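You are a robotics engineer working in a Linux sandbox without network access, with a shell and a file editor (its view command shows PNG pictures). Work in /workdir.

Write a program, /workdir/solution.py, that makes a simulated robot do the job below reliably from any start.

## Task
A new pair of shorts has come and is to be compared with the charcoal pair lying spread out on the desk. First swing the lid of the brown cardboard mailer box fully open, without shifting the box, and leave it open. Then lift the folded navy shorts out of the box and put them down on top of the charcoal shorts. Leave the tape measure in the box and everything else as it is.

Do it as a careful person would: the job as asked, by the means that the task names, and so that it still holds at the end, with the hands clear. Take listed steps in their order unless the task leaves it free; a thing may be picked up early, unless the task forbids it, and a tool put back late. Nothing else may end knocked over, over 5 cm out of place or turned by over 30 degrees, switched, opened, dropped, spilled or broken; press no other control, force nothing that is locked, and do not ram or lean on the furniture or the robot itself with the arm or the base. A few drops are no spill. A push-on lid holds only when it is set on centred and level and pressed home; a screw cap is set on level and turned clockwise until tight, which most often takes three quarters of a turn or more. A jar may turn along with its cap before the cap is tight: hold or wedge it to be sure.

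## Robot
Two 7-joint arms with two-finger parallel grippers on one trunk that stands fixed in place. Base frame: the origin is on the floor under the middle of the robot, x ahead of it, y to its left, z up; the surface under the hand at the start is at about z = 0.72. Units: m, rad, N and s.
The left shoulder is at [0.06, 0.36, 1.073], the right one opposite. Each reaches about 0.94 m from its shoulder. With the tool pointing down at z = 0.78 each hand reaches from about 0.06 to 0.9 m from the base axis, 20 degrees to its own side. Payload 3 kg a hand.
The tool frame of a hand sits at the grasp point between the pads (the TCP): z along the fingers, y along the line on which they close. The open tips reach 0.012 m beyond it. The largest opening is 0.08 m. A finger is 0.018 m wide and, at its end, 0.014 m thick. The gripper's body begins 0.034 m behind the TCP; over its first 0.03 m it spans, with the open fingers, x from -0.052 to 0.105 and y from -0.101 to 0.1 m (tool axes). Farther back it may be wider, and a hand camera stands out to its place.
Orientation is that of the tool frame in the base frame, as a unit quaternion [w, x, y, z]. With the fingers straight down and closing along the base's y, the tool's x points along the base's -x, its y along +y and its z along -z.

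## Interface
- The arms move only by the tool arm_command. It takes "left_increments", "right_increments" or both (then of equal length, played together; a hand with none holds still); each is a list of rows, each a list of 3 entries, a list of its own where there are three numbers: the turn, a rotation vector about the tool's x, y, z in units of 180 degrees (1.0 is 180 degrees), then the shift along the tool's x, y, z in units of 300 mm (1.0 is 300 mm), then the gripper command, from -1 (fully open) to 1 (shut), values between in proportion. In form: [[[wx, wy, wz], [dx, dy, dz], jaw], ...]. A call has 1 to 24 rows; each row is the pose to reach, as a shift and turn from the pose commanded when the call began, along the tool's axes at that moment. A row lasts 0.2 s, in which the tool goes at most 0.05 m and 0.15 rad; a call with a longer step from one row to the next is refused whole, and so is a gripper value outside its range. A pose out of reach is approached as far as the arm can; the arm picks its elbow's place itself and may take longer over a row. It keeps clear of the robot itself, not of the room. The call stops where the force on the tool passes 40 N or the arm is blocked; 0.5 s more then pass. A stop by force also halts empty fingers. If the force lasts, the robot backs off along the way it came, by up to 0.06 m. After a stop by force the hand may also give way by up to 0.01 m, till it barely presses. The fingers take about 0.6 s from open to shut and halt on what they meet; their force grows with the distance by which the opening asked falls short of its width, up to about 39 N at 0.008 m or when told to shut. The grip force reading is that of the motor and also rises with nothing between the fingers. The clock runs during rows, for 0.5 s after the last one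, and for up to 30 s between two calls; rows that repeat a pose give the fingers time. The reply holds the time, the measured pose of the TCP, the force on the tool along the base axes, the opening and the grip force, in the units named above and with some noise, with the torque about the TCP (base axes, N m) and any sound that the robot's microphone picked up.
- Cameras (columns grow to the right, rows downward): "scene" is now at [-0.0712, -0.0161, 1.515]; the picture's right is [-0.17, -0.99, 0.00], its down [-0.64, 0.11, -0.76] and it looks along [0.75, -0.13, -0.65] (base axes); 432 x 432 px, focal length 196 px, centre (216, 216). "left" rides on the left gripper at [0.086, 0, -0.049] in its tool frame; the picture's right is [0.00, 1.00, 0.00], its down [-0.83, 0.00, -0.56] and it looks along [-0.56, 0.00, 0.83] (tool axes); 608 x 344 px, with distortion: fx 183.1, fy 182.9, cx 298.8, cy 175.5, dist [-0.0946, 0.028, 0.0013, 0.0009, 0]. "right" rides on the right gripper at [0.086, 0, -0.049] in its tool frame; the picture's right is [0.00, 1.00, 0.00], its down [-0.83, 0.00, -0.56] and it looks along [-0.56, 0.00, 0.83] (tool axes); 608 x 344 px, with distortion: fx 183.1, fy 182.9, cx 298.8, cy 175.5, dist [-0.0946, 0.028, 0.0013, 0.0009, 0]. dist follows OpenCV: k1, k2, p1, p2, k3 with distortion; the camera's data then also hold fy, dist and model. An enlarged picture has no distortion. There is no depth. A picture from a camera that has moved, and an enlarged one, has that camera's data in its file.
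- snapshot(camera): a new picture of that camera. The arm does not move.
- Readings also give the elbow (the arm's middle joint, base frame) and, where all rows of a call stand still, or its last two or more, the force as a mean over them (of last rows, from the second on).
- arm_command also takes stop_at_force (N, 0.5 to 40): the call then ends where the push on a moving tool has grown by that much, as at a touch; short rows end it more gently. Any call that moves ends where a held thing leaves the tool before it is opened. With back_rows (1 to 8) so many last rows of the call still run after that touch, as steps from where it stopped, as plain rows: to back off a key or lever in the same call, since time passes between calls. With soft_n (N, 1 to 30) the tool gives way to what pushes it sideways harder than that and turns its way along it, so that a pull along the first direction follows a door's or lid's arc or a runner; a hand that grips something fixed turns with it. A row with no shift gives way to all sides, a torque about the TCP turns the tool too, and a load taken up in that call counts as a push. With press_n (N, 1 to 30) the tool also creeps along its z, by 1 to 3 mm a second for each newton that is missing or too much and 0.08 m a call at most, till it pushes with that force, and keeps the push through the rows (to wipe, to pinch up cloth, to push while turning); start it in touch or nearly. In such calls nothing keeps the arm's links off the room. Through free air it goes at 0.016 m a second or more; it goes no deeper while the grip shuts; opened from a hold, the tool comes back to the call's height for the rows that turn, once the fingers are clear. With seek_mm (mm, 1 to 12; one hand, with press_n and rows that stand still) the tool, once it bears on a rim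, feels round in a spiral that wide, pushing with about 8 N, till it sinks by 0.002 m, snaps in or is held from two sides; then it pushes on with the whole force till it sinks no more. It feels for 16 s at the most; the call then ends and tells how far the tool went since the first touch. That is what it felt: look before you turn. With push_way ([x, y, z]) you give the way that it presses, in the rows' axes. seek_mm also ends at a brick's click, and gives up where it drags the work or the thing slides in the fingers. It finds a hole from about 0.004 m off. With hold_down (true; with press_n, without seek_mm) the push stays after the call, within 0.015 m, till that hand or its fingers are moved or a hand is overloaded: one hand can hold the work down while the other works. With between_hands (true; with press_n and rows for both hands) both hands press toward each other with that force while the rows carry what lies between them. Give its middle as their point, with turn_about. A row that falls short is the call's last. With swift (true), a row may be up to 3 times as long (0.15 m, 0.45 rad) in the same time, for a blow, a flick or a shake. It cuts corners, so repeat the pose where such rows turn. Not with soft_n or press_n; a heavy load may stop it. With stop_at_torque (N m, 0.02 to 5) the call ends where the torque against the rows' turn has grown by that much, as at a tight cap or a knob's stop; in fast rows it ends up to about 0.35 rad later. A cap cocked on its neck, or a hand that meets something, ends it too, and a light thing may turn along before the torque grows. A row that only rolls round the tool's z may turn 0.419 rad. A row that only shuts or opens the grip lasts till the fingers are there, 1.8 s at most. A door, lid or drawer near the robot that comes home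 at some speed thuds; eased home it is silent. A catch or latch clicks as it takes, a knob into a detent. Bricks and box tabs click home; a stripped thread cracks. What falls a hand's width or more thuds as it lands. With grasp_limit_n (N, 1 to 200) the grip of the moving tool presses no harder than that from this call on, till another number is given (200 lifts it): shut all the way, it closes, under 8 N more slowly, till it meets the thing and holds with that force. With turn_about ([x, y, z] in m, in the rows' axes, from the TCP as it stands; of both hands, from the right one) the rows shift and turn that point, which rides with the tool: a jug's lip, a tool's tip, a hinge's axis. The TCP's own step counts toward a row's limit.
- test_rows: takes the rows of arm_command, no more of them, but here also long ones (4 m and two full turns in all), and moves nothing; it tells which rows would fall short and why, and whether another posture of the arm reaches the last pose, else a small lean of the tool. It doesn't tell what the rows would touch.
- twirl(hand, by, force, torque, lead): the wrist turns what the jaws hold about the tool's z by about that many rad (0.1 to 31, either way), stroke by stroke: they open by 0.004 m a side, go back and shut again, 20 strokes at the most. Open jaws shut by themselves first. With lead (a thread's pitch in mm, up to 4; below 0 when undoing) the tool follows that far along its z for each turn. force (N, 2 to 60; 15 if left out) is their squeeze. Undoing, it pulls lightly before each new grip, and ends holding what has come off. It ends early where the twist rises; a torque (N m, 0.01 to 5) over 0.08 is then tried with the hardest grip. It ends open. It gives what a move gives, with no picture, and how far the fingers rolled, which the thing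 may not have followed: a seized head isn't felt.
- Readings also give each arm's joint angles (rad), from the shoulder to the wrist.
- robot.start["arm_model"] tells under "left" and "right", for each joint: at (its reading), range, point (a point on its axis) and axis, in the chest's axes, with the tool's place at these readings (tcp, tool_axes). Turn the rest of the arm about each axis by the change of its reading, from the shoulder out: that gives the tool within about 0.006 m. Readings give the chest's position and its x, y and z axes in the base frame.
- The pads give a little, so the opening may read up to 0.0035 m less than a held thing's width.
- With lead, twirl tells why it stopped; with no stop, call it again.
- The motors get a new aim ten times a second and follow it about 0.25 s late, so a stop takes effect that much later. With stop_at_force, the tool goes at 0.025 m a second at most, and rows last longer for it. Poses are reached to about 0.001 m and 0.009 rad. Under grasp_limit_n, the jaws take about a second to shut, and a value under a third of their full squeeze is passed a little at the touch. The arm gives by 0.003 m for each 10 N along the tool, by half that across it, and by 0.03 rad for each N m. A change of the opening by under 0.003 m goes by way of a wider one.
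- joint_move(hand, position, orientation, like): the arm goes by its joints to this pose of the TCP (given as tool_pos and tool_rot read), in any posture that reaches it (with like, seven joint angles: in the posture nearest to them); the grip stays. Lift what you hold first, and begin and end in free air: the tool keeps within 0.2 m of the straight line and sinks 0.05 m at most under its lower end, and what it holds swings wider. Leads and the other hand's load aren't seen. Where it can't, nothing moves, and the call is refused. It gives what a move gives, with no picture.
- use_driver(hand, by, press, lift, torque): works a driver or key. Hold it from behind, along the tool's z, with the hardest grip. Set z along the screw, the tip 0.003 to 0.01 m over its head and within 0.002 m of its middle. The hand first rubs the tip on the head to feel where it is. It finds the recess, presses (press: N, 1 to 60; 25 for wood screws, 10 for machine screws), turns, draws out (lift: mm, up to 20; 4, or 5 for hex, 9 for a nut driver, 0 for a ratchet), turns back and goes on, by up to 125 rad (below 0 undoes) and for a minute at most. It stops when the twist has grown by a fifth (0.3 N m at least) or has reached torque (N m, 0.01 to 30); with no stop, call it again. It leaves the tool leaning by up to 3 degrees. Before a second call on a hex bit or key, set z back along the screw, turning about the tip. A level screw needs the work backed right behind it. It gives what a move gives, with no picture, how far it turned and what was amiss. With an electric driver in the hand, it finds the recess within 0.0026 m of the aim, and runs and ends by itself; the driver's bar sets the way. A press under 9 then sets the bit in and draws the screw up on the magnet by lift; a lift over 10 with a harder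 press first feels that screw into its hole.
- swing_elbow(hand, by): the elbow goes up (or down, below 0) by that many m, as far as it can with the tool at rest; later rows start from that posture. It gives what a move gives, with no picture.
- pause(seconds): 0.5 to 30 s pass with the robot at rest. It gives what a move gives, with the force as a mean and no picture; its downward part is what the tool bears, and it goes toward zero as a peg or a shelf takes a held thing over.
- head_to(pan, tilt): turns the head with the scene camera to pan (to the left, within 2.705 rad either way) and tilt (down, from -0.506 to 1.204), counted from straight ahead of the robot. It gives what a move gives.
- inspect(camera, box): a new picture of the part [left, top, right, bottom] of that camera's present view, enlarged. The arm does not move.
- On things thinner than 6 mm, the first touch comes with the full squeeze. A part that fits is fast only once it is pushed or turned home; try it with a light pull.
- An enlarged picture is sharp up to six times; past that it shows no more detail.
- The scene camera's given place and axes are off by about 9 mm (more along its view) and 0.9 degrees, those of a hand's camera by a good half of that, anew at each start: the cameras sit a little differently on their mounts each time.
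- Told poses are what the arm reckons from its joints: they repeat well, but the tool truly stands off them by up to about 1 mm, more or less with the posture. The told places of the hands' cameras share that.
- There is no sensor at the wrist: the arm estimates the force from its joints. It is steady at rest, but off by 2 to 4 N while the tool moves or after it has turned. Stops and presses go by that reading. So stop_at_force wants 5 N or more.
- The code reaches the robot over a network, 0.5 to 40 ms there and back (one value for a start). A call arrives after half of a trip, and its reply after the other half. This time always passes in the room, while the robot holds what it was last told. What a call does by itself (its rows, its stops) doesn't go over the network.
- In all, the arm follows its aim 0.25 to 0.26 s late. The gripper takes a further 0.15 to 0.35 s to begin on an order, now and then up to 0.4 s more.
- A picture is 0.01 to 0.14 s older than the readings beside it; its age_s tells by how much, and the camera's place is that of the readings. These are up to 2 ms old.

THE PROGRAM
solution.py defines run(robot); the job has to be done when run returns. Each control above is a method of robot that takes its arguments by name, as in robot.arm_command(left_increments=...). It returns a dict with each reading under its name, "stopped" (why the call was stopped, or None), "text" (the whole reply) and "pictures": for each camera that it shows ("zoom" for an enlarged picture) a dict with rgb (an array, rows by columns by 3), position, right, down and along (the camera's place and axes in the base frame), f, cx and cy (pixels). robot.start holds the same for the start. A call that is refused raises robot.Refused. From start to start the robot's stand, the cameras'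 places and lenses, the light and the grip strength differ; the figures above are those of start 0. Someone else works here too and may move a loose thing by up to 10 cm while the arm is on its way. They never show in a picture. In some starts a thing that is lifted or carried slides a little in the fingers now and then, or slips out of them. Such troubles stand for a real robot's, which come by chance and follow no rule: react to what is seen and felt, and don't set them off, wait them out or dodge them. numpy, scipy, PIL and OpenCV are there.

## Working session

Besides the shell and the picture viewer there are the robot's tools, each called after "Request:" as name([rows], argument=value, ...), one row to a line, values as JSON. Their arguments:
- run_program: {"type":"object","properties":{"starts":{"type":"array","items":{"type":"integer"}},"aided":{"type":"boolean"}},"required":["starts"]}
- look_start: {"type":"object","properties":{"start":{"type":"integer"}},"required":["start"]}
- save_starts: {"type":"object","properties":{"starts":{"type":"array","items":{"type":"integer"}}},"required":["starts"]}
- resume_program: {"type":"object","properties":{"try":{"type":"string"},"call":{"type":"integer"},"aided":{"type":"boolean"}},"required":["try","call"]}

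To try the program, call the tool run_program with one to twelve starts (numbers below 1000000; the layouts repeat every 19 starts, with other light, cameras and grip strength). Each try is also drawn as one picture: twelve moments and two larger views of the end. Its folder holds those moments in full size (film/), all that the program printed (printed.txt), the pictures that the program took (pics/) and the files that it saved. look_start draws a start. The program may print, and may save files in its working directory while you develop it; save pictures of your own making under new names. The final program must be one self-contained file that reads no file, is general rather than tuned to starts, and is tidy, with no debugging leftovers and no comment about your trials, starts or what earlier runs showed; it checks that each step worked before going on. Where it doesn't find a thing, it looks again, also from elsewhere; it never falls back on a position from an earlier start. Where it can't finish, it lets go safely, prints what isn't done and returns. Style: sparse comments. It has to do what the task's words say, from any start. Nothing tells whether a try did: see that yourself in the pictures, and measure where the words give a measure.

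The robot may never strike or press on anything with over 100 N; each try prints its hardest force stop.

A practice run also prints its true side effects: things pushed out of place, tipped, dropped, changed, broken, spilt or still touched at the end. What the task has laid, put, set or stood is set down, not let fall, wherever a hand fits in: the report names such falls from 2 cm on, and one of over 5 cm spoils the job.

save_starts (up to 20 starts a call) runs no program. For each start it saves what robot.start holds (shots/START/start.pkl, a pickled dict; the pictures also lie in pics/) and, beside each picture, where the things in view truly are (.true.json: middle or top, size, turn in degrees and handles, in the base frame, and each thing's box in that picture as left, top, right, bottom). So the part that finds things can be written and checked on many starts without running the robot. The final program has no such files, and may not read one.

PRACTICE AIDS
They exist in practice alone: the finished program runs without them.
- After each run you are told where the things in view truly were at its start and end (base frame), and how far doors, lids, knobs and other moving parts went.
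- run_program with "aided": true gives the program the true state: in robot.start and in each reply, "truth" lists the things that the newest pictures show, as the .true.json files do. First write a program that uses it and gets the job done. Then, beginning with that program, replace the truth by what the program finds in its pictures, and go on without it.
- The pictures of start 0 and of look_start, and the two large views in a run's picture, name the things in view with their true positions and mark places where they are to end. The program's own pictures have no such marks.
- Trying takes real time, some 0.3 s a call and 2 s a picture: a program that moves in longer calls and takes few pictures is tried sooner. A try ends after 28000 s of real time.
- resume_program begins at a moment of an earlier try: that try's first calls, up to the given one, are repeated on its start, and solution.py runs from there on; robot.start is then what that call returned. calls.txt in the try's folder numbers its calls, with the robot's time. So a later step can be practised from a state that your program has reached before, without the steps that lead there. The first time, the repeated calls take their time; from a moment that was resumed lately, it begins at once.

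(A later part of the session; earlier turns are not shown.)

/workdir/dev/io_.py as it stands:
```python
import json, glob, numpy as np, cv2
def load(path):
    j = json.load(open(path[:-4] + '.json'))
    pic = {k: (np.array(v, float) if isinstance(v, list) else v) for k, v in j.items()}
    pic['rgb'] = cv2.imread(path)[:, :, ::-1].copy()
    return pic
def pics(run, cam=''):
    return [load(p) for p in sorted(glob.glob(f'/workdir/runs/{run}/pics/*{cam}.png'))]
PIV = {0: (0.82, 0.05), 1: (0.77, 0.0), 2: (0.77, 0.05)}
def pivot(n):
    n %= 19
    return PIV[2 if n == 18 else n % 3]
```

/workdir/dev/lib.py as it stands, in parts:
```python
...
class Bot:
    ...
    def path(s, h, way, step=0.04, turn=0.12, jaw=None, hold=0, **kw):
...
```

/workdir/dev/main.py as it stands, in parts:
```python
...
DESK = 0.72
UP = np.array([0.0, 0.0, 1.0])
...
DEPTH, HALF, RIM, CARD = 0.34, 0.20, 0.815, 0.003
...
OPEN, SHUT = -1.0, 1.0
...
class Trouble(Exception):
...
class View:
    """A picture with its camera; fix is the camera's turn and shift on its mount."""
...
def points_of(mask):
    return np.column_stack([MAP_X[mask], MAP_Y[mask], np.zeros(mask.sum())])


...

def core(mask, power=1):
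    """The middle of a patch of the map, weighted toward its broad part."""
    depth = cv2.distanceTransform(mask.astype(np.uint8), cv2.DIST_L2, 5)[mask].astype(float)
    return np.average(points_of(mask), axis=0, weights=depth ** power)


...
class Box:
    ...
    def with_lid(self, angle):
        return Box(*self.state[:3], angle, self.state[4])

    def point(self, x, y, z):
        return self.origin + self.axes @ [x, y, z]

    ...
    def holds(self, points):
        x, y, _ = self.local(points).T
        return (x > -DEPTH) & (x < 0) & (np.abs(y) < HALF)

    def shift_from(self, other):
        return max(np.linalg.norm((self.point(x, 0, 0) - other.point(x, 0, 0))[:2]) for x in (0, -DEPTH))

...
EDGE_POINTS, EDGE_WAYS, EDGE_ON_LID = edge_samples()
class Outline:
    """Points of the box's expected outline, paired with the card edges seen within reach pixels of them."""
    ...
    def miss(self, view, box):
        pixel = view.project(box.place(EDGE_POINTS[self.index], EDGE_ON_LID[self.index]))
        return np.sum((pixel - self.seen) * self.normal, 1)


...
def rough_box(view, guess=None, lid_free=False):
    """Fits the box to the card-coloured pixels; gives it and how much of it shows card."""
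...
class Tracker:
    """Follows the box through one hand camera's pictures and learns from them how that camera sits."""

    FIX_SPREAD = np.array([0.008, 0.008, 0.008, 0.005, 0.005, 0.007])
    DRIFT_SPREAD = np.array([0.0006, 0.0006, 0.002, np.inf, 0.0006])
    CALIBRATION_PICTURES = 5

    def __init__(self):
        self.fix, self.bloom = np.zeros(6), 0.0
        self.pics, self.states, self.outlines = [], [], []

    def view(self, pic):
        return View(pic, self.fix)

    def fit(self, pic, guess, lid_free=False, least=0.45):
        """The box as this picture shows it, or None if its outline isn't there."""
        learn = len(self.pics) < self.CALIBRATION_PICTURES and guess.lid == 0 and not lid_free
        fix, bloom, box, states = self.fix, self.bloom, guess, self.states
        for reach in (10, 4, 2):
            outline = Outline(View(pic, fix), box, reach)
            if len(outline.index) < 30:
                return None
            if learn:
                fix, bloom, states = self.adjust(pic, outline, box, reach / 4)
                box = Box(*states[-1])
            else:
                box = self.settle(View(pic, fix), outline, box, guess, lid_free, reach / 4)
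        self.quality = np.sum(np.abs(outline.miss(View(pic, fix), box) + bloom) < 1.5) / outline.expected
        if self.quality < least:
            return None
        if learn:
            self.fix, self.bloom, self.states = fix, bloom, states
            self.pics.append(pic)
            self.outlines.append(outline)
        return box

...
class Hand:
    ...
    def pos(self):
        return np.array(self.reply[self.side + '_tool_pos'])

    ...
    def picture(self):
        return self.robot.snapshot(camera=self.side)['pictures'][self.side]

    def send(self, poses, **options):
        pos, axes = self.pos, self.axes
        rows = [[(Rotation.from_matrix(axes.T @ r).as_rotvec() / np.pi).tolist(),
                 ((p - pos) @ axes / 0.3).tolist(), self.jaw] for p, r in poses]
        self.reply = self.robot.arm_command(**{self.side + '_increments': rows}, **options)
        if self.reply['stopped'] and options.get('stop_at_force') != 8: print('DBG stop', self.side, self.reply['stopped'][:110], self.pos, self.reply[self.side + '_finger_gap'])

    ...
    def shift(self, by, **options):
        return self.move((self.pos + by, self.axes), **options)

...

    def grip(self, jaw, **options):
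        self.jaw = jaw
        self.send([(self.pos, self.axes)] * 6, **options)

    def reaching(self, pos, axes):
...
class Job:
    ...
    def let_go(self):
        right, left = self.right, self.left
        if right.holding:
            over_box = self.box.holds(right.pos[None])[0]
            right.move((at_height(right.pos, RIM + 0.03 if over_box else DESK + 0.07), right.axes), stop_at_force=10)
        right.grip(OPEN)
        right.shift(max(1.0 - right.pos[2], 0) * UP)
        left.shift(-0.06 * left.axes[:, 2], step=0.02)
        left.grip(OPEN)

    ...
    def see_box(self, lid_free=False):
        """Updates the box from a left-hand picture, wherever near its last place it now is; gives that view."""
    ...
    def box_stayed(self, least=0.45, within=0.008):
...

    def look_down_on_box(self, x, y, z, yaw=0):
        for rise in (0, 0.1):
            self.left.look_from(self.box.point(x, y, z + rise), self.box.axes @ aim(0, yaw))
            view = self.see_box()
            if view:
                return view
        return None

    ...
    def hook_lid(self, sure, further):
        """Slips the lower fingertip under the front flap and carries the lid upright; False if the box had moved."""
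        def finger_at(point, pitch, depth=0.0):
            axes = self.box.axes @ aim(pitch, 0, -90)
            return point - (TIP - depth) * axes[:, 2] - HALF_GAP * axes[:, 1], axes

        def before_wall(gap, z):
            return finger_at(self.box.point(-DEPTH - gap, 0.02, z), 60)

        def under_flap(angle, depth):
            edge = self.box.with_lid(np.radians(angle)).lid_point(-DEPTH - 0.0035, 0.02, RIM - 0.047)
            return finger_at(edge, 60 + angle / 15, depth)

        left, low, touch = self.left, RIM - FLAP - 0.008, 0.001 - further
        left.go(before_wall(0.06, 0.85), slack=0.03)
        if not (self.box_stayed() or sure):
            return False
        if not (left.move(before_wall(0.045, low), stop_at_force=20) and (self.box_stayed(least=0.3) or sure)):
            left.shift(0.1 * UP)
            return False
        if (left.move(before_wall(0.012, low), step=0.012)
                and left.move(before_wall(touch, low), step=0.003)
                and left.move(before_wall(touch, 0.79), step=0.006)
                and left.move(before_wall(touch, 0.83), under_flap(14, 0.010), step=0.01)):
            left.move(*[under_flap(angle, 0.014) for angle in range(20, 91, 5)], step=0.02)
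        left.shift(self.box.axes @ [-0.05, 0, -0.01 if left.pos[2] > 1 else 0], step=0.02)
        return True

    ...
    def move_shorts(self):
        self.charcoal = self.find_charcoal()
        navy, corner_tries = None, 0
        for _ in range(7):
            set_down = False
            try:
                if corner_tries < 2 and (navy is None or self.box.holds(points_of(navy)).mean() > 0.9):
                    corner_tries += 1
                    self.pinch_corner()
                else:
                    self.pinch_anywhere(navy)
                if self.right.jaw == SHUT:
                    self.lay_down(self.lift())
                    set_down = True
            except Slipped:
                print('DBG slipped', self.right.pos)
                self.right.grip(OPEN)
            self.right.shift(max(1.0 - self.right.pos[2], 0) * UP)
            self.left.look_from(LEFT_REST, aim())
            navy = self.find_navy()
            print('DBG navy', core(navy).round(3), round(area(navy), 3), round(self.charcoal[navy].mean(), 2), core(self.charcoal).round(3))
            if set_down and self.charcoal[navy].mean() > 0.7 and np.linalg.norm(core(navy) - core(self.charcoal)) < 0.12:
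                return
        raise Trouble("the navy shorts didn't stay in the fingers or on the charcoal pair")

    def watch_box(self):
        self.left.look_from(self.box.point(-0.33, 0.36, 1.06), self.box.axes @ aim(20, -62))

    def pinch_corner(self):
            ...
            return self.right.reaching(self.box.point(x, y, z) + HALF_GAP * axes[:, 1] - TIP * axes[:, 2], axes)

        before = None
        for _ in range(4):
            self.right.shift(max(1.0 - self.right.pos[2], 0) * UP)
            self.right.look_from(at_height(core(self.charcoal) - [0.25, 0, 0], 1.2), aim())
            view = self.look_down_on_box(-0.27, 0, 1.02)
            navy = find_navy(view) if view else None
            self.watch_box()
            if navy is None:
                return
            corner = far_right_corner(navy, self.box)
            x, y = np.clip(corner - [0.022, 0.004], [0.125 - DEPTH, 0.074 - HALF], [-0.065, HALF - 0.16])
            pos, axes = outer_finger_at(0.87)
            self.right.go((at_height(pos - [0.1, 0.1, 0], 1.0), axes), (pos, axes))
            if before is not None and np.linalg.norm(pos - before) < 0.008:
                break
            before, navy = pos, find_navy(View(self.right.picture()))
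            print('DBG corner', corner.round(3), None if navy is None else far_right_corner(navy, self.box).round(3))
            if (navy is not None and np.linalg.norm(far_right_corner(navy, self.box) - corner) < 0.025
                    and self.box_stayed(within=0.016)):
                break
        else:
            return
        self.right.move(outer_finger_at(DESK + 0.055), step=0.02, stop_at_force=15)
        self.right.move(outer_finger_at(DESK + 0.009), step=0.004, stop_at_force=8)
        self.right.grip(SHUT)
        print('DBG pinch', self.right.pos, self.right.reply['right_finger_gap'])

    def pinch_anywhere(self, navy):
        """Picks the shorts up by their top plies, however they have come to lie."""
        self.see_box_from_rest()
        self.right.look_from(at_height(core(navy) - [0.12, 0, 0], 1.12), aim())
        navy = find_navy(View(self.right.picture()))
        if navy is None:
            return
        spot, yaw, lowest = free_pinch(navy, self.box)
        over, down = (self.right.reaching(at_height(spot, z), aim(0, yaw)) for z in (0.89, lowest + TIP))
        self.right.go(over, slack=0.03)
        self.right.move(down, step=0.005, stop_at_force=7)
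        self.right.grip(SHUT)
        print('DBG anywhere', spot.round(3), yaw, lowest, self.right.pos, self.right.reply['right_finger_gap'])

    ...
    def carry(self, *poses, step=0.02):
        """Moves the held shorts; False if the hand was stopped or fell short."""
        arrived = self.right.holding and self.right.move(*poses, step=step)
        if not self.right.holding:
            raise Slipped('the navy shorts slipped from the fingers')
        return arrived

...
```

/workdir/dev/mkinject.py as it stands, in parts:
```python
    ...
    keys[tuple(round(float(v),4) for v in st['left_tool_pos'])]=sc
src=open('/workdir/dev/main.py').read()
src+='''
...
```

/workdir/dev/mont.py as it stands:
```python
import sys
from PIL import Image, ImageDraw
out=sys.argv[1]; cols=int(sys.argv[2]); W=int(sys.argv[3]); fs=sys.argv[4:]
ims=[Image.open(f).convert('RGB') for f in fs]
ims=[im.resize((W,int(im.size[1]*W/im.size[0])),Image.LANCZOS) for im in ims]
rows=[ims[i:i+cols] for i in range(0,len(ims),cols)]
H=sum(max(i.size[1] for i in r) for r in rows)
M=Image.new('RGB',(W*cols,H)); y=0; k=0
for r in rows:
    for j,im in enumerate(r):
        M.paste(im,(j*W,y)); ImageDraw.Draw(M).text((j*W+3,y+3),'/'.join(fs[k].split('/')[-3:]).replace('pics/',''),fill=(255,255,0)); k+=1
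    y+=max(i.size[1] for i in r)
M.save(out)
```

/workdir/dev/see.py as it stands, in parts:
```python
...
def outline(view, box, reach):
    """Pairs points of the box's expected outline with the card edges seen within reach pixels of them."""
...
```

```bash
cd /workdir && python3 - <<'E'
s=open('dev/main.py').read()
def rep(a,b):
    global s
    assert s.count(a)==1,(s.count(a),a)
    s=s.replace(a,b)
s='\n'.join(l for l in s.split('\n') if 'DBG' not in l)
rep("""        self.quality = np.sum(np.abs(outline.miss(View(pic, fix), box) + bloom) < 1.5) / outline.expected
        if self.quality < least:
""","""        if np.sum(np.abs(outline.miss(View(pic, fix), box) + bloom) < 1.5) < least * outline.expected:
""")
rep('''def core(mask, power=1):''','''def core(mask):''')
rep("weights=depth ** power)","weights=depth)")
rep("""    def grip(self, jaw, **options):
        self.jaw = jaw
        self.send([(self.pos, self.axes)] * 6, **options)
""","""    def rise(self):
        self.shift(max(1.0 - self.pos[2], 0) * UP)

    def grip(self, jaw):
        self.jaw = jaw
        self.send([(self.pos, self.axes)] * 6)
""")
rep("        right.shift(max(1.0 - right.pos[2], 0) * UP)\n","        right.rise()\n")
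s=s.replace("self.right.shift(max(1.0 - self.right.pos[2], 0) * UP)","self.right.rise()")
rep("""        self.see_box_from_rest()
""","""        self.watch_box()
        self.see_box()
""")
rep("""        self.right.grip(SHUT)

    def see_box_from_rest(self):
        self.watch_box()
        self.see_box()
""","""        self.right.grip(SHUT)
        if 0.05 < self.box.holds(points_of(navy)).mean() < 0.95:
            self.ease_off_wall()

    def ease_off_wall(self):
        \"\"\"Draws draped shorts up little by little; puts them back if they pull on the box.\"\"\"
        right, start, loads = self.right, self.right.pos, []
        for _ in range(7):
            self.carry((right.pos + 0.04 * UP, right.axes))
            loads.append(-right.reply['right_ft_force'][2])
            if loads[-1] > loads[0] + 3.5:
                self.carry((start, right.axes))
                right.grip(OPEN)
                return
""")
rep("""        raise Trouble("the navy shorts didn't stay in the fingers or on the charcoal pair")""",
    """        raise Trouble("the navy shorts kept slipping, catching or missing the charcoal pair")""")
open('dev/main.py','w').write(s)
E
sed -n '/^class Job/,$p' dev/main.py | sed -n '/# The shorts/,$p'; python3 -m pyflakes dev/main.py 2>&1 | head; awk 'length>122' dev/main.py | wc -l; wc dev/main.py
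```

```text
    # The shorts

    def find_charcoal(self):
        spots = [np.array([0.5, y, z]) for y, z in ((-0.55, 1.2), (-0.4, 1.28), (-0.7, 1.25))]
        for _ in range(6):
            patch = find_charcoal(View(self.right.picture()), self.box)
            if patch is None and not spots:
                break
            spot = spots.pop(0) if patch is None else at_height(core(patch) - [0.25, 0, 0], 1.2)
            if patch is not None and np.linalg.norm(spot - self.right.pos) < 0.12:
                return patch
            self.right.look_from(spot, aim())
        raise Trouble('the charcoal shorts were not found')

    def find_navy(self):
        """Looks with the right hand, over the charcoal shorts first; brings their place up to date too."""
        for spot in (core(self.charcoal), self.box.point(-0.1, -0.3, 0), self.box.point(-0.1, -0.05, 0)):
            self.right.look_from(at_height(spot - [0.22, 0, 0], 1.18), aim())
            view = View(self.right.picture())
            self.charcoal = follow_charcoal(view, self.box, self.charcoal)
            navy = find_navy(view)
            if navy is not None:
                return navy
        raise Trouble('the navy shorts were not found')

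    def move_shorts(self):
        self.charcoal = self.find_charcoal()
        navy, corner_tries = None, 0
        for _ in range(7):
            set_down = False
            try:
                if corner_tries < 2 and (navy is None or self.box.holds(points_of(navy)).mean() > 0.9):
                    corner_tries += 1
                    self.pinch_corner()
                else:
                    self.pinch_anywhere(navy)
                if self.right.jaw == SHUT:
                    self.lay_down(self.lift())
                    set_down = True
            except Slipped:
                self.right.grip(OPEN)
            self.right.rise()
            self.left.look_from(LEFT_REST, aim())
            navy = self.find_navy()
            if set_down and self.charcoal[navy].mean() > 0.7 and np.linalg.norm(core(navy) - core(self.charcoal)) < 0.12:
                return
        raise Trouble("the navy shorts kept slipping, catching or missing the charcoal pair")

    def watch_box(self):
        self.left.look_from(self.box.point(-0.33, 0.36, 1.06), self.box.axes @ aim(20, -62))

    def pinch_corner(self):
        """Pinches all plies at the far right corner, one finger outside the edge."""
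        def outer_finger_at(z):
            axes = self.box.axes @ turn('x', np.radians(8)) @ aim()
            return self.right.reaching(self.box.point(x, y, z) + HALF_GAP * axes[:, 1] - TIP * axes[:, 2], axes)

        before = None
        for _ in range(4):
            self.right.rise()
            self.right.look_from(at_height(core(self.charcoal) - [0.25, 0, 0], 1.2), aim())
            view = self.look_down_on_box(-0.27, 0, 1.02)
            navy = find_navy(view) if view else None
            self.watch_box()
            if navy is None:
                return
            corner = far_right_corner(navy, self.box)
            x, y = np.clip(corner - [0.022, 0.004], [0.125 - DEPTH, 0.074 - HALF], [-0.065, HALF - 0.16])
            pos, axes = outer_finger_at(0.87)
            self.right.go((at_height(pos - [0.1, 0.1, 0], 1.0), axes), (pos, axes))
            if before is not None and np.linalg.norm(pos - before) < 0.008:
                break
            before, navy = pos, find_navy(View(self.right.picture()))
            if (navy is not None and np.linalg.norm(far_right_corner(navy, self.box) - corner) < 0.025
                    and self.box_stayed(within=0.016)):
                break
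        else:
            return
        self.right.move(outer_finger_at(DESK + 0.055), step=0.02, stop_at_force=15)
        self.right.move(outer_finger_at(DESK + 0.009), step=0.004, stop_at_force=8)
        self.right.grip(SHUT)

    def pinch_anywhere(self, navy):
        """Picks the shorts up by their top plies, however they have come to lie."""
        self.watch_box()
        self.see_box()
        self.right.look_from(at_height(core(navy) - [0.12, 0, 0], 1.12), aim())
        navy = find_navy(View(self.right.picture()))
        if navy is None:
            return
        spot, yaw, lowest = free_pinch(navy, self.box)
        over, down = (self.right.reaching(at_height(spot, z), aim(0, yaw)) for z in (0.89, lowest + TIP))
        self.right.go(over, slack=0.03)
        self.right.move(down, step=0.005, stop_at_force=7)
        self.right.grip(SHUT)
        if 0.05 < self.box.holds(points_of(navy)).mean() < 0.95:
            self.ease_off_wall()

    def ease_off_wall(self):
        """Draws draped shorts up little by little; puts them back if they pull on the box."""
        right, start, loads = self.right, self.right.pos, []
        for _ in range(7):
            self.carry((right.pos + 0.04 * UP, right.axes))
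            loads.append(-right.reply['right_ft_force'][2])
            if loads[-1] > loads[0] + 3.5:
                self.carry((start, right.axes))
                right.grip(OPEN)
                return

    def carry(self, *poses, step=0.02):
        """Moves the held shorts; False if the hand was stopped or fell short."""
        arrived = self.right.holding and self.right.move(*poses, step=step)
        if not self.right.holding:
            raise Slipped('the navy shorts slipped from the fingers')
        return arrived

    def carry_to(self, pos, axes):
        for _ in range(3):
            if self.carry(self.right.reaching(pos, axes)) or np.linalg.norm(self.right.pos - pos) < 0.05:
                return
        raise Trouble(f"the navy shorts couldn't be carried to {np.round(pos, 2)}")

    def hanging_length(self):
        view = self.tracker.view(self.left.picture())
        length = hanging_length(view, self.right.pos)
        return view, None if length is None else length + 0.03

    def lift(self):
        """Raises the shorts until they are seen to hang clear of the box; gives their length."""
        start = self.right.pos
        top = self.box.point(-0.18, 0, 0) if self.box.holds(start[None])[0] else start
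        toward = at_height(top - start, 0)
        self.carry((start + 0.05 * toward + 0.047 * UP, self.right.axes),
                   self.right.reaching(start + 0.3 * toward + 0.147 * UP, self.right.axes))
        for z in (1.21, 1.35, 1.47):
            self.carry_to(at_height(top, z), self.box.axes @ aim())
            length = self.hanging_length()[1]
            if length is not None and z - length > RIM + 0.015:
                break
        return length or 0.55

    def lay_down(self, length):
        """Trails the shorts down sideways, so that they settle flat with their middle on the charcoal pair's."""
        right, way, axes = self.right, heading(-95), aim(0, -50)
        self.carry_to(at_height(core(self.charcoal) - 0.22 * way, right.pos[2]), axes)
        self.left.look_from(self.box.point(-0.42, 0.05, 1.15), aim(15, -65))
        view, seen = self.hanging_length()
        length = max(length, seen or 0)
        self.charcoal = follow_charcoal(view, self.box, self.charcoal)
        goal = core(self.charcoal)
        start = at_height(goal - 0.24 * way, DESK + length + 0.01)
        end = at_height(goal + 0.31 * length * way, DESK + 0.052)
        self.carry_to(start, axes)
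        try:
            self.carry(right.reaching((start + end) / 2 - 0.01 * UP, axes), right.reaching(end, axes), step=0.016)
            if right.pos[2] > end[2] + 0.03:
                self.carry_to(end, axes)
        except Slipped:
            if right.pos[2] > end[2] + 0.05:
                raise
        right.grip(OPEN)
        right.shift(0.02 * way + 0.07 * UP, step=0.015)


def run(robot):
    job = Job(robot)
    try:
        job.do()
    except (Trouble, robot.Refused) as trouble:
        print(f"Not done: {'; '.join(job.todo)} ({trouble}).")
        try:
            job.let_go()
        except robot.Refused as refusal:
            print(f"The hands couldn't be cleared ({refusal}).")
python3.13: No module named pyflakes
1
  878  4278 38086 dev/main.py
```

```bash
cd /workdir && cat > dev/mkmove.py <<'E'
import pickle, sys, numpy as np
keys={}
for a in sys.argv[1:]:
    n,cam,k,dx,dy=a.split(':')
    st=pickle.load(open(f'/workdir/shots/{n}/start.pkl','rb'))
    keys[tuple(round(float(v),4) for v in st['left_tool_pos'])]=(cam,int(k),float(dx),float(dy))
src=open('/workdir/dev/main.py').read()
src+='''

PLAN = %r


class Wrap:
    def __init__(self, robot):
        self.r, self.last, self.start, self.Refused = robot, robot.start, robot.start, robot.Refused
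        here = np.array(robot.start['left_tool_pos'])
        self.cam, self.k, dx, dy = PLAN[min(PLAN, key=lambda k: np.linalg.norm(here - k))]
        self.d, self.off, self.jaw = np.array([dx, dy, 0]), np.zeros(3), dict(left=-1, right=-1)
        print('scenario', self.cam, self.k, self.d)

    def told(self, reply):
        self.last = reply
        reply = dict(reply)
        for s in ('left', 'right'):
            if s + '_tool_pos' in reply:
                reply[s + '_tool_pos'] = np.array(reply[s + '_tool_pos']) + self.off
        reply['pictures'] = {c: dict(p, position=np.array(p['position']) + self.off) for c, p in reply.get('pictures', {}).items()}
        return reply

    def arm_command(self, **kw):
        for s in self.jaw:
            if s + '_increments' in kw:
                self.jaw[s] = kw[s + '_increments'][-1][2]
        self.moved = self.r.arm_command(**kw)
        if self.moved['stopped'] and kw.get('stop_at_force') != 8: print('stop', self.moved['stopped'][:100])
        return self.told(self.moved)

    def joint_move(self, position, **kw):
        self.moved = self.r.joint_move(position=(np.array(position) - self.off).tolist(), **kw)
        return self.told(self.moved)

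    def snapshot(self, camera):
        if camera == self.cam:
            self.k -= 1
            if self.k == 0:
                rows = {}
                for s in self.jaw:
                    axes = Rotation.from_quat(np.roll(self.moved[s + '_tool_rot'], -1)).as_matrix()
                    rows[s + '_increments'] = [[[0, 0, 0], (-self.d @ axes / 0.3 * min(i / 5, 1)).tolist(), self.jaw[s]] for i in range(1, 8)]
                r = self.r.arm_command(**rows)
                print('jump', r['stopped'], [(np.array(r[s + '_tool_pos']) + self.d - self.moved[s + '_tool_pos']).round(3) for s in self.jaw])
                self.off = self.d
        return self.told(self.r.snapshot(camera=camera))


real_run = run


def run(robot):
    real_run(Wrap(robot))
''' % keys
open('/workdir/solution.py','w').write(src)
E
python3 dev/mkmove.py 6:left:2:0.05:-0.08 7:left:3:-0.04:0.07 8:left:4:0.05:0.06 9:left:5:0.03:-0.05 10:left:7:0.05:0.05 11:right:2:0.05:-0.05 12:left:3:0.015:0.012 13:left:4:-0.03:-0.06; python3 -c "import solution; print(len(solution.PLAN))"
```

```text
8
```

Request:
run_program(starts=[6,7,8,9,10,11,12,13])

```text
start 6: the program ran to its end; ended at 130 s after 65 calls; force stops 0; side effects: none; picture: runs/025_start6/film.png
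truly, at the start (base frame, m): mailer lid middle [0.627, 0.05, 0.812], turned to -0.0 degrees (shut 0.0, open 112.0); charcoal shorts middle [0.739, -0.533, 0.723], its own corners (two of the hem, then the upper outer ends) [[0.495, -0.848, 0.722], [0.672, -0.356, 0.726], [0.975, -0.331, 0.722], [0.975, -0.729, 0.724]], the middle of its top edge [0.975, -0.53, 0.729], 100% lying open
truly, at the end (base frame, m): mailer lid middle [0.892, 0.049, 0.995], turned to 112.0 degrees (shut 0.0, open 112.0); navy shorts middle [0.748, -0.546, 0.745], its own corners (two of the hem, then the upper outer ends) [[0.887, -0.392, 0.726], [0.808, -0.385, 0.725], [0.691, -0.428, 0.729], [0.683, -0.422, 0.738]], the middle of its top edge [0.665, -0.543, 0.723], 28% lying open; charcoal shorts middle [0.739, -0.533, 0.723], its own corners (two of the hem, then the upper outer ends) [[0.495, -0.848, 0.722], [0.672, -0.356, 0.726], [0.975, -0.331, 0.722], [0.975, -0.729, 0.723]], the middle of its top edge [0.975, -0.53, 0.729], 100% lying open
truly, parts that move: mailer lid turns from 0 (shut) to 112 (open) degrees: -0 at the start, -0 to 112 on the way, 112 at the end; wide desk drawer slides from 0 (shut) to 328 (open) mm: 0 at the start, 0 to 0 on the way, 0 at the end; right top desk drawer slides from 0 (shut) to 367 (open) mm: 0 at the start, 0 to 0 on the way, 0 at the end
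scenario left 2 [ 0.05 -0.08  0.  ]
jump None [array([-0.,  0.,  0.]), array([ 0.001, -0.001,  0.   ])]

start 7: the program ran to its end; ended at 123 s after 65 calls; force stops 0; side effects: none; picture: runs/025_start7/film.png
truly, at the start (base frame, m): mailer lid middle [0.577, 0.0, 0.812], turned to -0.0 degrees (shut 0.0, open 112.0); charcoal shorts middle [0.689, -0.583, 0.723], its own corners (two of the hem, then the upper outer ends) [[0.445, -0.898, 0.722], [0.622, -0.406, 0.726], [0.925, -0.381, 0.722], [0.925, -0.779, 0.724]], the middle of its top edge [0.925, -0.58, 0.729], 100% lying open
truly, at the end (base frame, m): mailer lid middle [0.842, -0.002, 0.995], turned to 112.0 degrees (shut 0.0, open 112.0); navy shorts middle [0.697, -0.593, 0.747], its own corners (two of the hem, then the upper outer ends) [[0.778, -0.416, 0.726], [0.729, -0.409, 0.726], [0.665, -0.47, 0.727], [0.666, -0.483, 0.745]], the middle of its top edge [0.587, -0.604, 0.723], 27% lying open; charcoal shorts middle [0.689, -0.583, 0.723], its own corners (two of the hem, then the upper outer ends) [[0.445, -0.898, 0.722], [0.622, -0.406, 0.726], [0.925, -0.381, 0.722], [0.925, -0.779, 0.723]], the middle of its top edge [0.925, -0.58, 0.729], 100% lying open
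truly, parts that move: mailer lid turns from 0 (shut) to 112 (open) degrees: -0 at the start, -0 to 112 on the way, 112 at the end; back pocket zip slides from 0 (shut) to 112 (open) mm: 0 at the start, 0 to 0 on the way, 0 at the end
scenario left 3 [-0.04  0.07  0.  ]
jump None [array([ 0.001, -0.   ,  0.001]), array([ 0., -0., -0.])]

start 8: the program ran to its end; ended at 127 s after 69 calls; force stops 0; side effects: none; picture: runs/025_start8/film.png
truly, at the start (base frame, m): mailer lid middle [0.577, 0.05, 0.812], turned to -0.0 degrees (shut 0.0, open 112.0); charcoal shorts middle [0.689, -0.533, 0.723], its own corners (two of the hem, then the upper outer ends) [[0.445, -0.848, 0.722], [0.622, -0.356, 0.726], [0.925, -0.331, 0.722], [0.925, -0.73, 0.724]], the middle of its top edge [0.924, -0.53, 0.729], 100% lying open
truly, at the end (base frame, m): mailer lid middle [0.843, 0.047, 0.995], turned to 112.0 degrees (shut 0.0, open 112.0); navy shorts middle [0.701, -0.535, 0.746], its own corners (two of the hem, then the upper outer ends) [[0.845, -0.374, 0.726], [0.814, -0.367, 0.726], [0.655, -0.425, 0.745], [0.63, -0.44, 0.745]], the middle of its top edge [0.604, -0.548, 0.723], 28% lying open; charcoal shorts middle [0.688, -0.533, 0.723], its own corners (two of the hem, then the upper outer ends) [[0.445, -0.848, 0.722], [0.622, -0.356, 0.726], [0.925, -0.331, 0.722], [0.925, -0.73, 0.723]], the middle of its top edge [0.924, -0.53, 0.729], 100% lying open
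truly, parts that move: mailer lid turns from 0 (shut) to 112 (open) degrees: -0 at the start, -0 to 112 on the way, 112 at the end; back pocket zip slides from 0 (shut) to 112 (open) mm: 0 at the start, 0 to 0 on the way, 0 at the end
scenario left 4 [0.05 0.06 0.  ]
jump None [array([ 0.   , -0.001, -0.   ]), array([-0.,  0., -0.])]

start 9: the program ran to its end; ended at 157 s after 85 calls; force stops 0; side effects: none; picture: runs/025_start9/film.png
truly, at the start (base frame, m): mailer lid middle [0.627, 0.05, 0.812], turned to -0.0 degrees (shut 0.0, open 112.0); charcoal shorts middle [0.739, -0.533, 0.723], its own corners (two of the hem, then the upper outer ends) [[0.495, -0.848, 0.722], [0.672, -0.356, 0.726], [0.975, -0.331, 0.722], [0.975, -0.73, 0.724]], the middle of its top edge [0.974, -0.53, 0.729], 100% lying open
truly, at the end (base frame, m): mailer lid middle [0.896, 0.046, 0.995], turned to 112.0 degrees (shut 0.0, open 112.0); navy shorts middle [0.761, -0.536, 0.745], its own corners (two of the hem, then the upper outer ends) [[0.952, -0.402, 0.728], [0.941, -0.399, 0.732], [0.691, -0.424, 0.736], [0.702, -0.431, 0.764]], the middle of its top edge [0.574, -0.572, 0.726], 28% lying open; charcoal shorts middle [0.738, -0.533, 0.723], its own corners (two of the hem, then the upper outer ends) [[0.495, -0.848, 0.722], [0.672, -0.356, 0.726], [0.975, -0.331, 0.722], [0.975, -0.73, 0.723]], the middle of its top edge [0.974, -0.53, 0.729], 100% lying open
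truly, parts that move: mailer lid turns from 0 (shut) to 112 (open) degrees: -0 at the start, -0 to 112 on the way, 112 at the end; wide desk drawer slides from 0 (shut) to 328 (open) mm: 0 at the start, 0 to 0 on the way, 0 at the end; back pocket zip slides from 0 (shut) to 112 (open) mm: 0 at the start, 0 to 0 on the way, 0 at the end; right top desk drawer slides from 0 (shut) to 367 (open) mm: 0 at the start, 0 to 0 on the way, 0 at the end
scenario left 5 [ 0.03 -0.05  0.  ]
jump None [array([-0.,  0., -0.]), array([-0.   , -0.001, -0.   ])]

start 10: the program ran to its end; ended at 132 s after 69 calls; force stops 0; side effects: none; picture: runs/025_start10/film.png
truly, at the start (base frame, m): mailer lid middle [0.577, 0.0, 0.812], turned to -0.0 degrees (shut 0.0, open 112.0); charcoal shorts middle [0.688, -0.583, 0.723], its own corners (two of the hem, then the upper outer ends) [[0.445, -0.898, 0.722], [0.622, -0.406, 0.726], [0.925, -0.381, 0.722], [0.925, -0.78, 0.724]], the middle of its top edge [0.924, -0.58, 0.729], 100% lying open
truly, at the end (base frame, m): mailer lid middle [0.84, -0.001, 0.995], turned to 112.0 degrees (shut 0.0, open 112.0); navy shorts middle [0.711, -0.578, 0.744], its own corners (two of the hem, then the upper outer ends) [[0.87, -0.432, 0.727], [0.787, -0.407, 0.726], [0.648, -0.454, 0.726], [0.683, -0.46, 0.738]], the middle of its top edge [0.538, -0.596, 0.738], 29% lying open; charcoal shorts middle [0.688, -0.584, 0.723], its own corners (two of the hem, then the upper outer ends) [[0.445, -0.898, 0.722], [0.623, -0.407, 0.726], [0.924, -0.382, 0.722], [0.925, -0.78, 0.723]], the middle of its top edge [0.924, -0.581, 0.729], 100% lying open
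truly, parts that move: mailer lid turns from 0 (shut) to 112 (open) degrees: -0 at the start, -0 to 112 on the way, 112 at the end; back pocket zip slides from 0 (shut) to 112 (open) mm: 0 at the start, 0 to 0 on the way, 0 at the end
scenario left 7 [0.05 0.05 0.  ]
jump None [array([-0.001, -0.   ,  0.001]), array([-0.,  0., -0.])]

start 11: the program ran to its end; ended at 140 s after 72 calls; force stops 0; side effects: none; picture: runs/025_start11/film.png
truly, at the start (base frame, m): mailer lid middle [0.577, 0.05, 0.812], turned to -0.0 degrees (shut 0.0, open 112.0); charcoal shorts middle [0.689, -0.533, 0.723], its own corners (two of the hem, then the upper outer ends) [[0.445, -0.848, 0.722], [0.622, -0.356, 0.726], [0.925, -0.331, 0.722], [0.925, -0.73, 0.724]], the middle of its top edge [0.924, -0.53, 0.729], 100% lying open
truly, at the end (base frame, m): mailer lid middle [0.842, 0.049, 0.995], turned to 112.0 degrees (shut 0.0, open 112.0); navy shorts middle [0.714, -0.538, 0.744], its own corners (two of the hem, then the upper outer ends) [[0.877, -0.388, 0.728], [0.865, -0.378, 0.726], [0.65, -0.463, 0.726], [0.592, -0.436, 0.73]], the middle of its top edge [0.619, -0.575, 0.724], 29% lying open; charcoal shorts middle [0.689, -0.533, 0.723], its own corners (two of the hem, then the upper outer ends) [[0.445, -0.848, 0.722], [0.622, -0.356, 0.726], [0.925, -0.331, 0.722], [0.925, -0.73, 0.723]], the middle of its top edge [0.924, -0.53, 0.729], 100% lying open
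truly, parts that move: mailer lid turns from 0 (shut) to 112 (open) degrees: -0 at the start, -0 to 112 on the way, 112 at the end
scenario right 2 [ 0.05 -0.05  0.  ]
jump None [array([-0.   , -0.   ,  0.001]), array([ 0.,  0., -0.])]

start 12: the program ran to its end; ended at 124 s after 65 calls; force stops 0; side effects: none; picture: runs/025_start12/film.png
truly, at the start (base frame, m): mailer lid middle [0.627, 0.05, 0.812], turned to -0.0 degrees (shut 0.0, open 112.0); charcoal shorts middle [0.739, -0.533, 0.723], its own corners (two of the hem, then the upper outer ends) [[0.495, -0.848, 0.722], [0.672, -0.356, 0.726], [0.975, -0.331, 0.722], [0.975, -0.729, 0.724]], the middle of its top edge [0.975, -0.53, 0.729], 100% lying open
truly, at the end (base frame, m): mailer lid middle [0.891, 0.049, 0.995], turned to 112.0 degrees (shut 0.0, open 112.0); navy shorts middle [0.755, -0.536, 0.749], its own corners (two of the hem, then the upper outer ends) [[0.882, -0.385, 0.726], [0.834, -0.376, 0.726], [0.738, -0.426, 0.736], [0.751, -0.417, 0.753]], the middle of its top edge [0.603, -0.545, 0.732], 25% lying open; charcoal shorts middle [0.739, -0.533, 0.723], its own corners (two of the hem, then the upper outer ends) [[0.495, -0.848, 0.722], [0.673, -0.356, 0.726], [0.975, -0.331, 0.722], [0.975, -0.729, 0.723]], the middle of its top edge [0.975, -0.53, 0.729], 100% lying open
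truly, parts that move: mailer lid turns from 0 (shut) to 112 (open) degrees: -0 at the start, -0 to 112 on the way, 112 at the end; wide desk drawer slides from 0 (shut) to 328 (open) mm: 0 at the start, 0 to 0 on the way, 0 at the end; back pocket zip slides from 0 (shut) to 112 (open) mm: 0 at the start, 0 to 0 on the way, 0 at the end; right top desk drawer slides from 0 (shut) to 367 (open) mm: 0 at the start, 0 to 0 on the way, 0 at the end
scenario left 3 [0.015 0.012 0.   ]
jump None [array([ 0., -0.,  0.]), array([-0.   , -0.   ,  0.001])]

start 13: the program ran to its end; ended at 131 s after 71 calls; force stops 0; side effects: none; picture: runs/025_start13/film.png
truly, at the start (base frame, m): mailer lid middle [0.577, 0.0, 0.812], turned to -0.0 degrees (shut 0.0, open 112.0); charcoal shorts middle [0.688, -0.583, 0.723], its own corners (two of the hem, then the upper outer ends) [[0.445, -0.898, 0.722], [0.622, -0.406, 0.726], [0.925, -0.381, 0.722], [0.925, -0.78, 0.724]], the middle of its top edge [0.924, -0.58, 0.729], 100% lying open
truly, at the end (base frame, m): mailer lid middle [0.842, -0.002, 0.995], turned to 112.0 degrees (shut 0.0, open 112.0); navy shorts middle [0.726, -0.578, 0.745], its own corners (two of the hem, then the upper outer ends) [[0.856, -0.423, 0.726], [0.836, -0.412, 0.726], [0.58, -0.491, 0.731], [0.615, -0.488, 0.744]], the middle of its top edge [0.715, -0.534, 0.778], 25% lying open; charcoal shorts middle [0.688, -0.583, 0.723], its own corners (two of the hem, then the upper outer ends) [[0.445, -0.898, 0.722], [0.622, -0.406, 0.726], [0.925, -0.381, 0.722], [0.925, -0.78, 0.723]], the middle of its top edge [0.924, -0.58, 0.729], 100% lying open
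truly, parts that move: mailer lid turns from 0 (shut) to 112 (open) degrees: -0 at the start, -0 to 112 on the way, 112 at the end
scenario left 4 [-0.03 -0.06  0.  ]
jump None [array([-0.,  0.,  0.]), array([0., 0., 0.])]
```

```bash
cd /workdir && awk '{printf "%s:%s ", $1, substr($4,1,4)}' runs/025_start9/calls.txt; echo; cat > dev/t13.py <<'E'
import sys; sys.path.insert(0,'/workdir/dev')
from io_ import *; import main; from main import *
np.set_printoptions(suppress=True,linewidth=170)
run='025_start9'
P=pics(run,'left'); d=np.array([0.03,-0.05,0])
for p in P[5:]: p['position']=p['position']+d
T=Tracker(); box=Box(*pivot(9))
for k,p in enumerate(P[1:13],1):
    if k in (1,2,3,6,9):
        g,_=rough_box(T.view(p),box,k>2); lf=g.lid>=0.1
        if not lf: g=g.with_lid(0)
    else: g,lf=box,False
    b=T.fit(p,g,lf,least=0.0)
    o=Outline(T.view(p),b or g,2); q=np.sum(np.abs(o.miss(T.view(p),b or g)+T.bloom)<1.5)/o.expected if len(o.index) else 0
    print(k,p['position'].round(3),None if b is None else b.state.round(4),round(q,2),len(o.index),o.expected)
    box=b or box
E
python3 dev/t13.py; python3 dev/mont.py pics/m.png 2 608 $(ls runs/025_start9/pics/*_left.png | sed -n '6,11p')
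```

```text
1:arm_ 2:arm_ 3:snap 4:arm_ 5:snap 6:join 7:arm_ 8:snap 9:arm_ 10:snap 11:arm_ 12:arm_ 13:snap 14:arm_ 15:arm_ 16:arm_ 17:arm_ 18:arm_ 19:arm_ 20:arm_ 21:arm_ 22:snap 23:arm_ 24:snap 25:arm_ 26:snap 27:arm_ 28:arm_ 29:snap 30:arm_ 31:snap 32:arm_ 33:snap 34:arm_ 35:arm_ 36:arm_ 37:arm_ 38:arm_ 39:arm_ 40:arm_ 41:arm_ 42:snap 43:arm_ 44:snap 45:arm_ 46:arm_ 47:arm_ 48:arm_ 49:arm_ 50:arm_ 51:snap 52:arm_ 53:join 54:snap 55:arm_ 56:arm_ 57:arm_ 58:snap 59:arm_ 60:arm_ 61:snap 62:snap 63:arm_ 64:arm_ 65:arm_ 66:arm_ 67:arm_ 68:snap 69:arm_ 70:arm_ 71:snap 72:arm_ 73:arm_ 74:arm_ 75:arm_ 76:arm_ 77:arm_ 78:arm_ 79:arm_ 80:snap 81:arm_ 82:snap 83:arm_ 84:snap 85:arm_ 
1 [0.441 0.063 1.149] [ 0.8251  0.0464 -0.0039  0.      0.0001] 1.0 255 255
2 [0.637 0.264 1.171] [ 0.8203  0.0509 -0.0013  0.      0.    ] 0.94 252 263
3 [ 0.367 -0.026  1.066] [ 0.8207  0.0497 -0.0063 -0.      0.0004] 1.0 185 185
4 [ 0.388 -0.014  0.917] [ 0.8206  0.05   -0.0044 -0.      0.0005] 0.97 155 160
5 [ 0.403 -0.014  0.823] [ 0.8206  0.05   -0.0043 -0.      0.0004] 0.49 88 160
6 [ 0.367 -0.025  1.065] [ 0.851  -0.0004 -0.0053 -0.      0.0004] 0.99 182 182
7 [ 0.417 -0.062  0.916] [ 0.8503  0.0004 -0.0041 -0.      0.0004] 0.96 158 162
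8 [ 0.434 -0.064  0.824] [ 0.851   0.0068 -0.0149  0.      0.0004] 0.58 110 163
9 [ 0.397 -0.078  1.067] [ 0.8511 -0.0007 -0.0079 -0.      0.0004] 1.0 185 185
10 [ 0.418 -0.062  0.916] [ 0.8503 -0.     -0.0036 -0.      0.0004] 0.96 157 161
11 [ 0.434 -0.062  0.824] [ 0.8501  0.0019 -0.0068  0.      0.0004] 0.58 108 161
12 [ 0.398 -0.076  1.065] [ 0.8567 -0.0031 -0.0169  0.      0.0004] 0.66 122 186
```

View /workdir/pics/m.png

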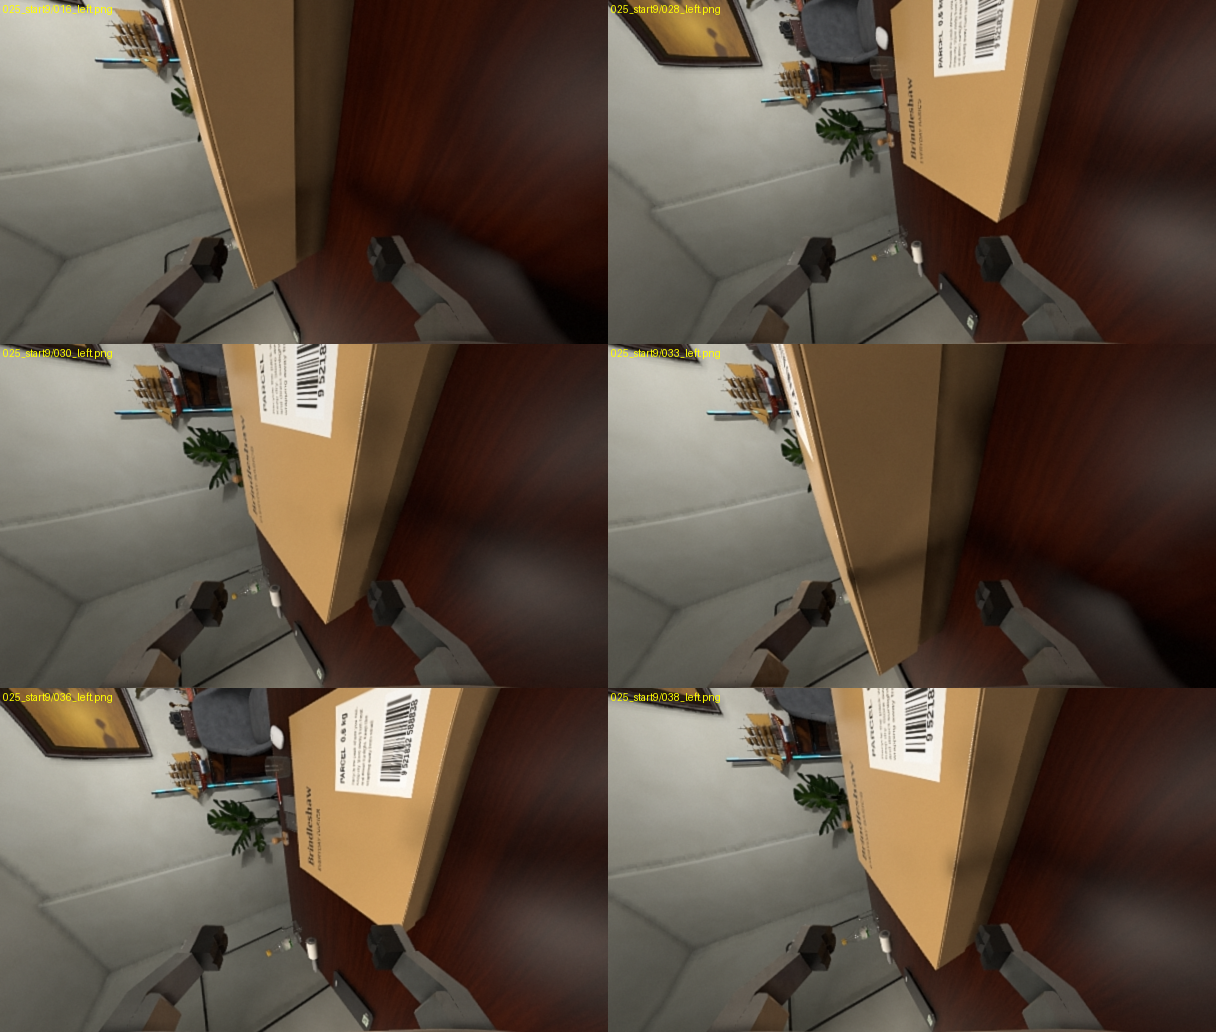

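```bash
cd /workdir && cat > dev/t14.py <<'E'
import sys; sys.path.insert(0,'/workdir/dev')
from io_ import *; import main; from main import *
import os, pickle
np.set_printoptions(suppress=True,linewidth=170)
runs=sorted(glob.glob('/workdir/runs/019_*')+glob.glob('/workdir/runs/020_*')+glob.glob('/workdir/runs/021_*')+glob.glob('/workdir/runs/022_*'))
out=[]
for run in runs:
    run=os.path.basename(run); n=int(run.split('start')[1])
    P=pics(run,'left'); T=Tracker(); box=Box(*pivot(n))
    for p in P[1:5]: box=T.fit(p,box,least=0.2) or box
    out.append((run,T,box,P[5]))
pickle.dump(out,open('/tmp/t14.pkl','wb'))
E
python3 dev/t14.py; cat > dev/t15.py <<'E'
import sys; sys.path.insert(0,'/workdir/dev')
from io_ import *; import main; from main import *
import pickle, copy
np.set_printoptions(suppress=True,linewidth=170)
for run,T,box,p in pickle.load(open('/tmp/t14.pkl','rb')):
    T2=copy.deepcopy(T); b=T2.fit(p,box,least=0)
    v=T2.view(p); o=Outline(v,b,2); ok=np.abs(o.miss(v,b)+T2.bloom)<1.5
    foot=(EDGE_POINTS[o.index][:,2]==DESK)&(EDGE_WAYS[o.index][:,1]==1)
    wall=lambda B:B.point(-DEPTH,0.02,0)[0]
    print(run,'foot',(foot&ok).sum(),'other',(~foot&ok).sum(),o.expected,'wall err before/after mm',round((wall(box)-pivot(int(run.split('start')[1]))[0]+DEPTH)*1e3,1),round((wall(b)-pivot(int(run.split('start')[1]))[0]+DEPTH)*1e3,1),'shift',round(b.shift_from(box)*1e3,1))
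E
python3 dev/t15.py
```

```text
019_start19 foot 18 other 79 161 wall err before/after mm 0.3 0.3 shift 0.7
019_start20 foot 18 other 38 97 wall err before/after mm -0.1 -0.1 shift 0.3
019_start21 foot 21 other 35 159 wall err before/after mm 1.1 0.8 shift 0.6
020_start22 foot 14 other 88 163 wall err before/after mm 1.6 1.5 shift 0.4
020_start23 foot 19 other 65 162 wall err before/after mm -0.8 -0.7 shift 0.2
020_start24 foot 29 other 52 173 wall err before/after mm -0.2 -0.3 shift 0.2
020_start25 foot 16 other 93 169 wall err before/after mm -0.3 -0.3 shift 0.2
020_start26 foot 22 other 88 168 wall err before/after mm 1.3 1.2 shift 0.5
020_start27 foot 24 other 92 162 wall err before/after mm 0.3 0.2 shift 0.5
020_start28 foot 18 other 78 160 wall err before/after mm -0.1 0.0 shift 0.5
020_start29 foot 17 other 70 161 wall err before/after mm 0.8 0.8 shift 0.1
020_start30 foot 15 other 105 165 wall err before/after mm 1.0 1.0 shift 0.2
020_start31 foot 18 other 38 97 wall err before/after mm 0.3 0.1 shift 0.2
021_start0 foot 12 other 78 161 wall err before/after mm -0.2 -0.3 shift 0.2
021_start1 foot 13 other 104 164 wall err before/after mm 0.8 0.8 shift 0.6
021_start2 foot 15 other 79 162 wall err before/after mm -0.1 -0.3 shift 0.5
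021_start3 foot 16 other 77 163 wall err before/after mm -0.6 -0.6 shift 0.6
021_start4 foot 14 other 37 98 wall err before/after mm 1.5 1.8 shift 0.5
021_start5 foot 20 other 75 163 wall err before/after mm 0.7 0.6 shift 0.2
022_start1001 foot 20 other 104 165 wall err before/after mm -0.2 -0.2 shift 0.4
022_start10010 foot 24 other 101 165 wall err before/after mm -0.2 -0.4 shift 0.4
022_start11011 foot 16 other 65 160 wall err before/after mm -0.7 -0.4 shift 0.3
022_start12012 foot 14 other 56 163 wall err before/after mm -0.6 -0.6 shift 0.5
022_start2002 foot 16 other 41 100 wall err before/after mm -1.4 -1.2 shift 0.6
022_start3003 foot 27 other 94 163 wall err before/after mm -0.6 -0.9 shift 0.4
022_start4004 foot 18 other 70 160 wall err before/after mm -1.2 -1.3 shift 0.3
022_start5005 foot 19 other 80 163 wall err before/after mm -0.4 -0.5 shift 0.3
022_start6006 foot 13 other 81 165 wall err before/after mm 0.1 0.1 shift 0.5
022_start7007 foot 27 other 101 167 wall err before/after mm -1.8 -2.0 shift 0.3
022_start8008 foot 23 other 70 163 wall err before/after mm -1.3 -1.3 shift 0.3
022_start9009 foot 18 other 39 102 wall err before/after mm 1.1 1.1 shift 0.1
```

```bash
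cd /workdir && cat > dev/t15.py <<'E'
import sys; sys.path.insert(0,'/workdir/dev')
from io_ import *; import main; from main import *
import pickle, copy
np.set_printoptions(suppress=True,linewidth=170)
D=pickle.load(open('/tmp/t14.pkl','rb'))
for reach in (4,6):
  for dx in (0,0.003,-0.003,0.01,-0.01,0.02,-0.02,0.04,-0.04,0.08,-0.03):
    c=[]
    for run,T,box,p in D:
        b=Box(*(box.state+[dx,0,0,0,0])); o=Outline(T.view(p),b,reach)
        c.append(np.sum(EDGE_POINTS[o.index,2]==DESK))
    print(reach,dx,np.percentile(c,[0,10,50,90,100]))
E
python3 dev/t15.py
```

```text
4 0 [13. 16. 23. 38. 44.]
4 0.003 [12. 14. 23. 39. 45.]
4 -0.003 [10. 15. 20. 31. 37.]
4 0.01 [ 0.  2.  4. 14. 19.]
4 -0.01 [0. 0. 0. 1. 3.]
4 0.02 [0. 0. 0. 0. 1.]
4 -0.02 [0. 0. 0. 0. 0.]
4 0.04 [0. 0. 0. 0. 6.]
4 -0.04 [0. 0. 0. 0. 0.]
4 0.08 [0. 0. 0. 0. 0.]
4 -0.03 [0. 0. 0. 0. 0.]
6 0 [13. 17. 25. 41. 45.]
6 0.003 [15. 18. 26. 41. 45.]
6 -0.003 [13. 16. 23. 39. 42.]
6 0.01 [ 0.  2.  6. 19. 25.]
6 -0.01 [0. 0. 1. 5. 6.]
6 0.02 [0. 0. 0. 1. 6.]
6 -0.02 [0. 0. 0. 0. 0.]
6 0.04 [ 0.  0.  0.  5. 10.]
6 -0.04 [0. 0. 0. 0. 0.]
6 0.08 [0. 0. 0. 0. 1.]
6 -0.03 [0. 0. 0. 0. 0.]
```

```bash
cd /workdir && python3 - <<'E'
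s=open('dev/main.py').read()
def rep(a,b):
    global s
    assert s.count(a)==1,(s.count(a),a)
    s=s.replace(a,b)
rep("CALIBRATION_PICTURES = 5","CALIBRATION_PICTURES = 4")
rep("""    def look_down_on_box(self""","""    def wall_stayed(self):
        \"\"\"Seen level with the lid, only the foot of the wall tells where the box is.\"\"\"
        outline = Outline(self.tracker.view(self.left.picture()), self.box, 4)
        return np.sum(EDGE_POINTS[outline.index, 2] == DESK) >= 8

    def look_down_on_box(self""")
rep("(self.box_stayed(least=0.3) or sure)","(sure or self.wall_stayed())")
open('dev/main.py','w').write(s)
E
python3 dev/mkmove.py 9:left:5:0.03:-0.05 14:left:5:-0.02:0.05; python3 -c "import solution; print(len(solution.PLAN))"; awk 'length>120 {print FILENAME": "FNR": "length}' dev/main.py
```

```text
2
dev/main.py: 376: 123
dev/main.py: 531: 122
dev/main.py: 617: 122
dev/main.py: 754: 121
```

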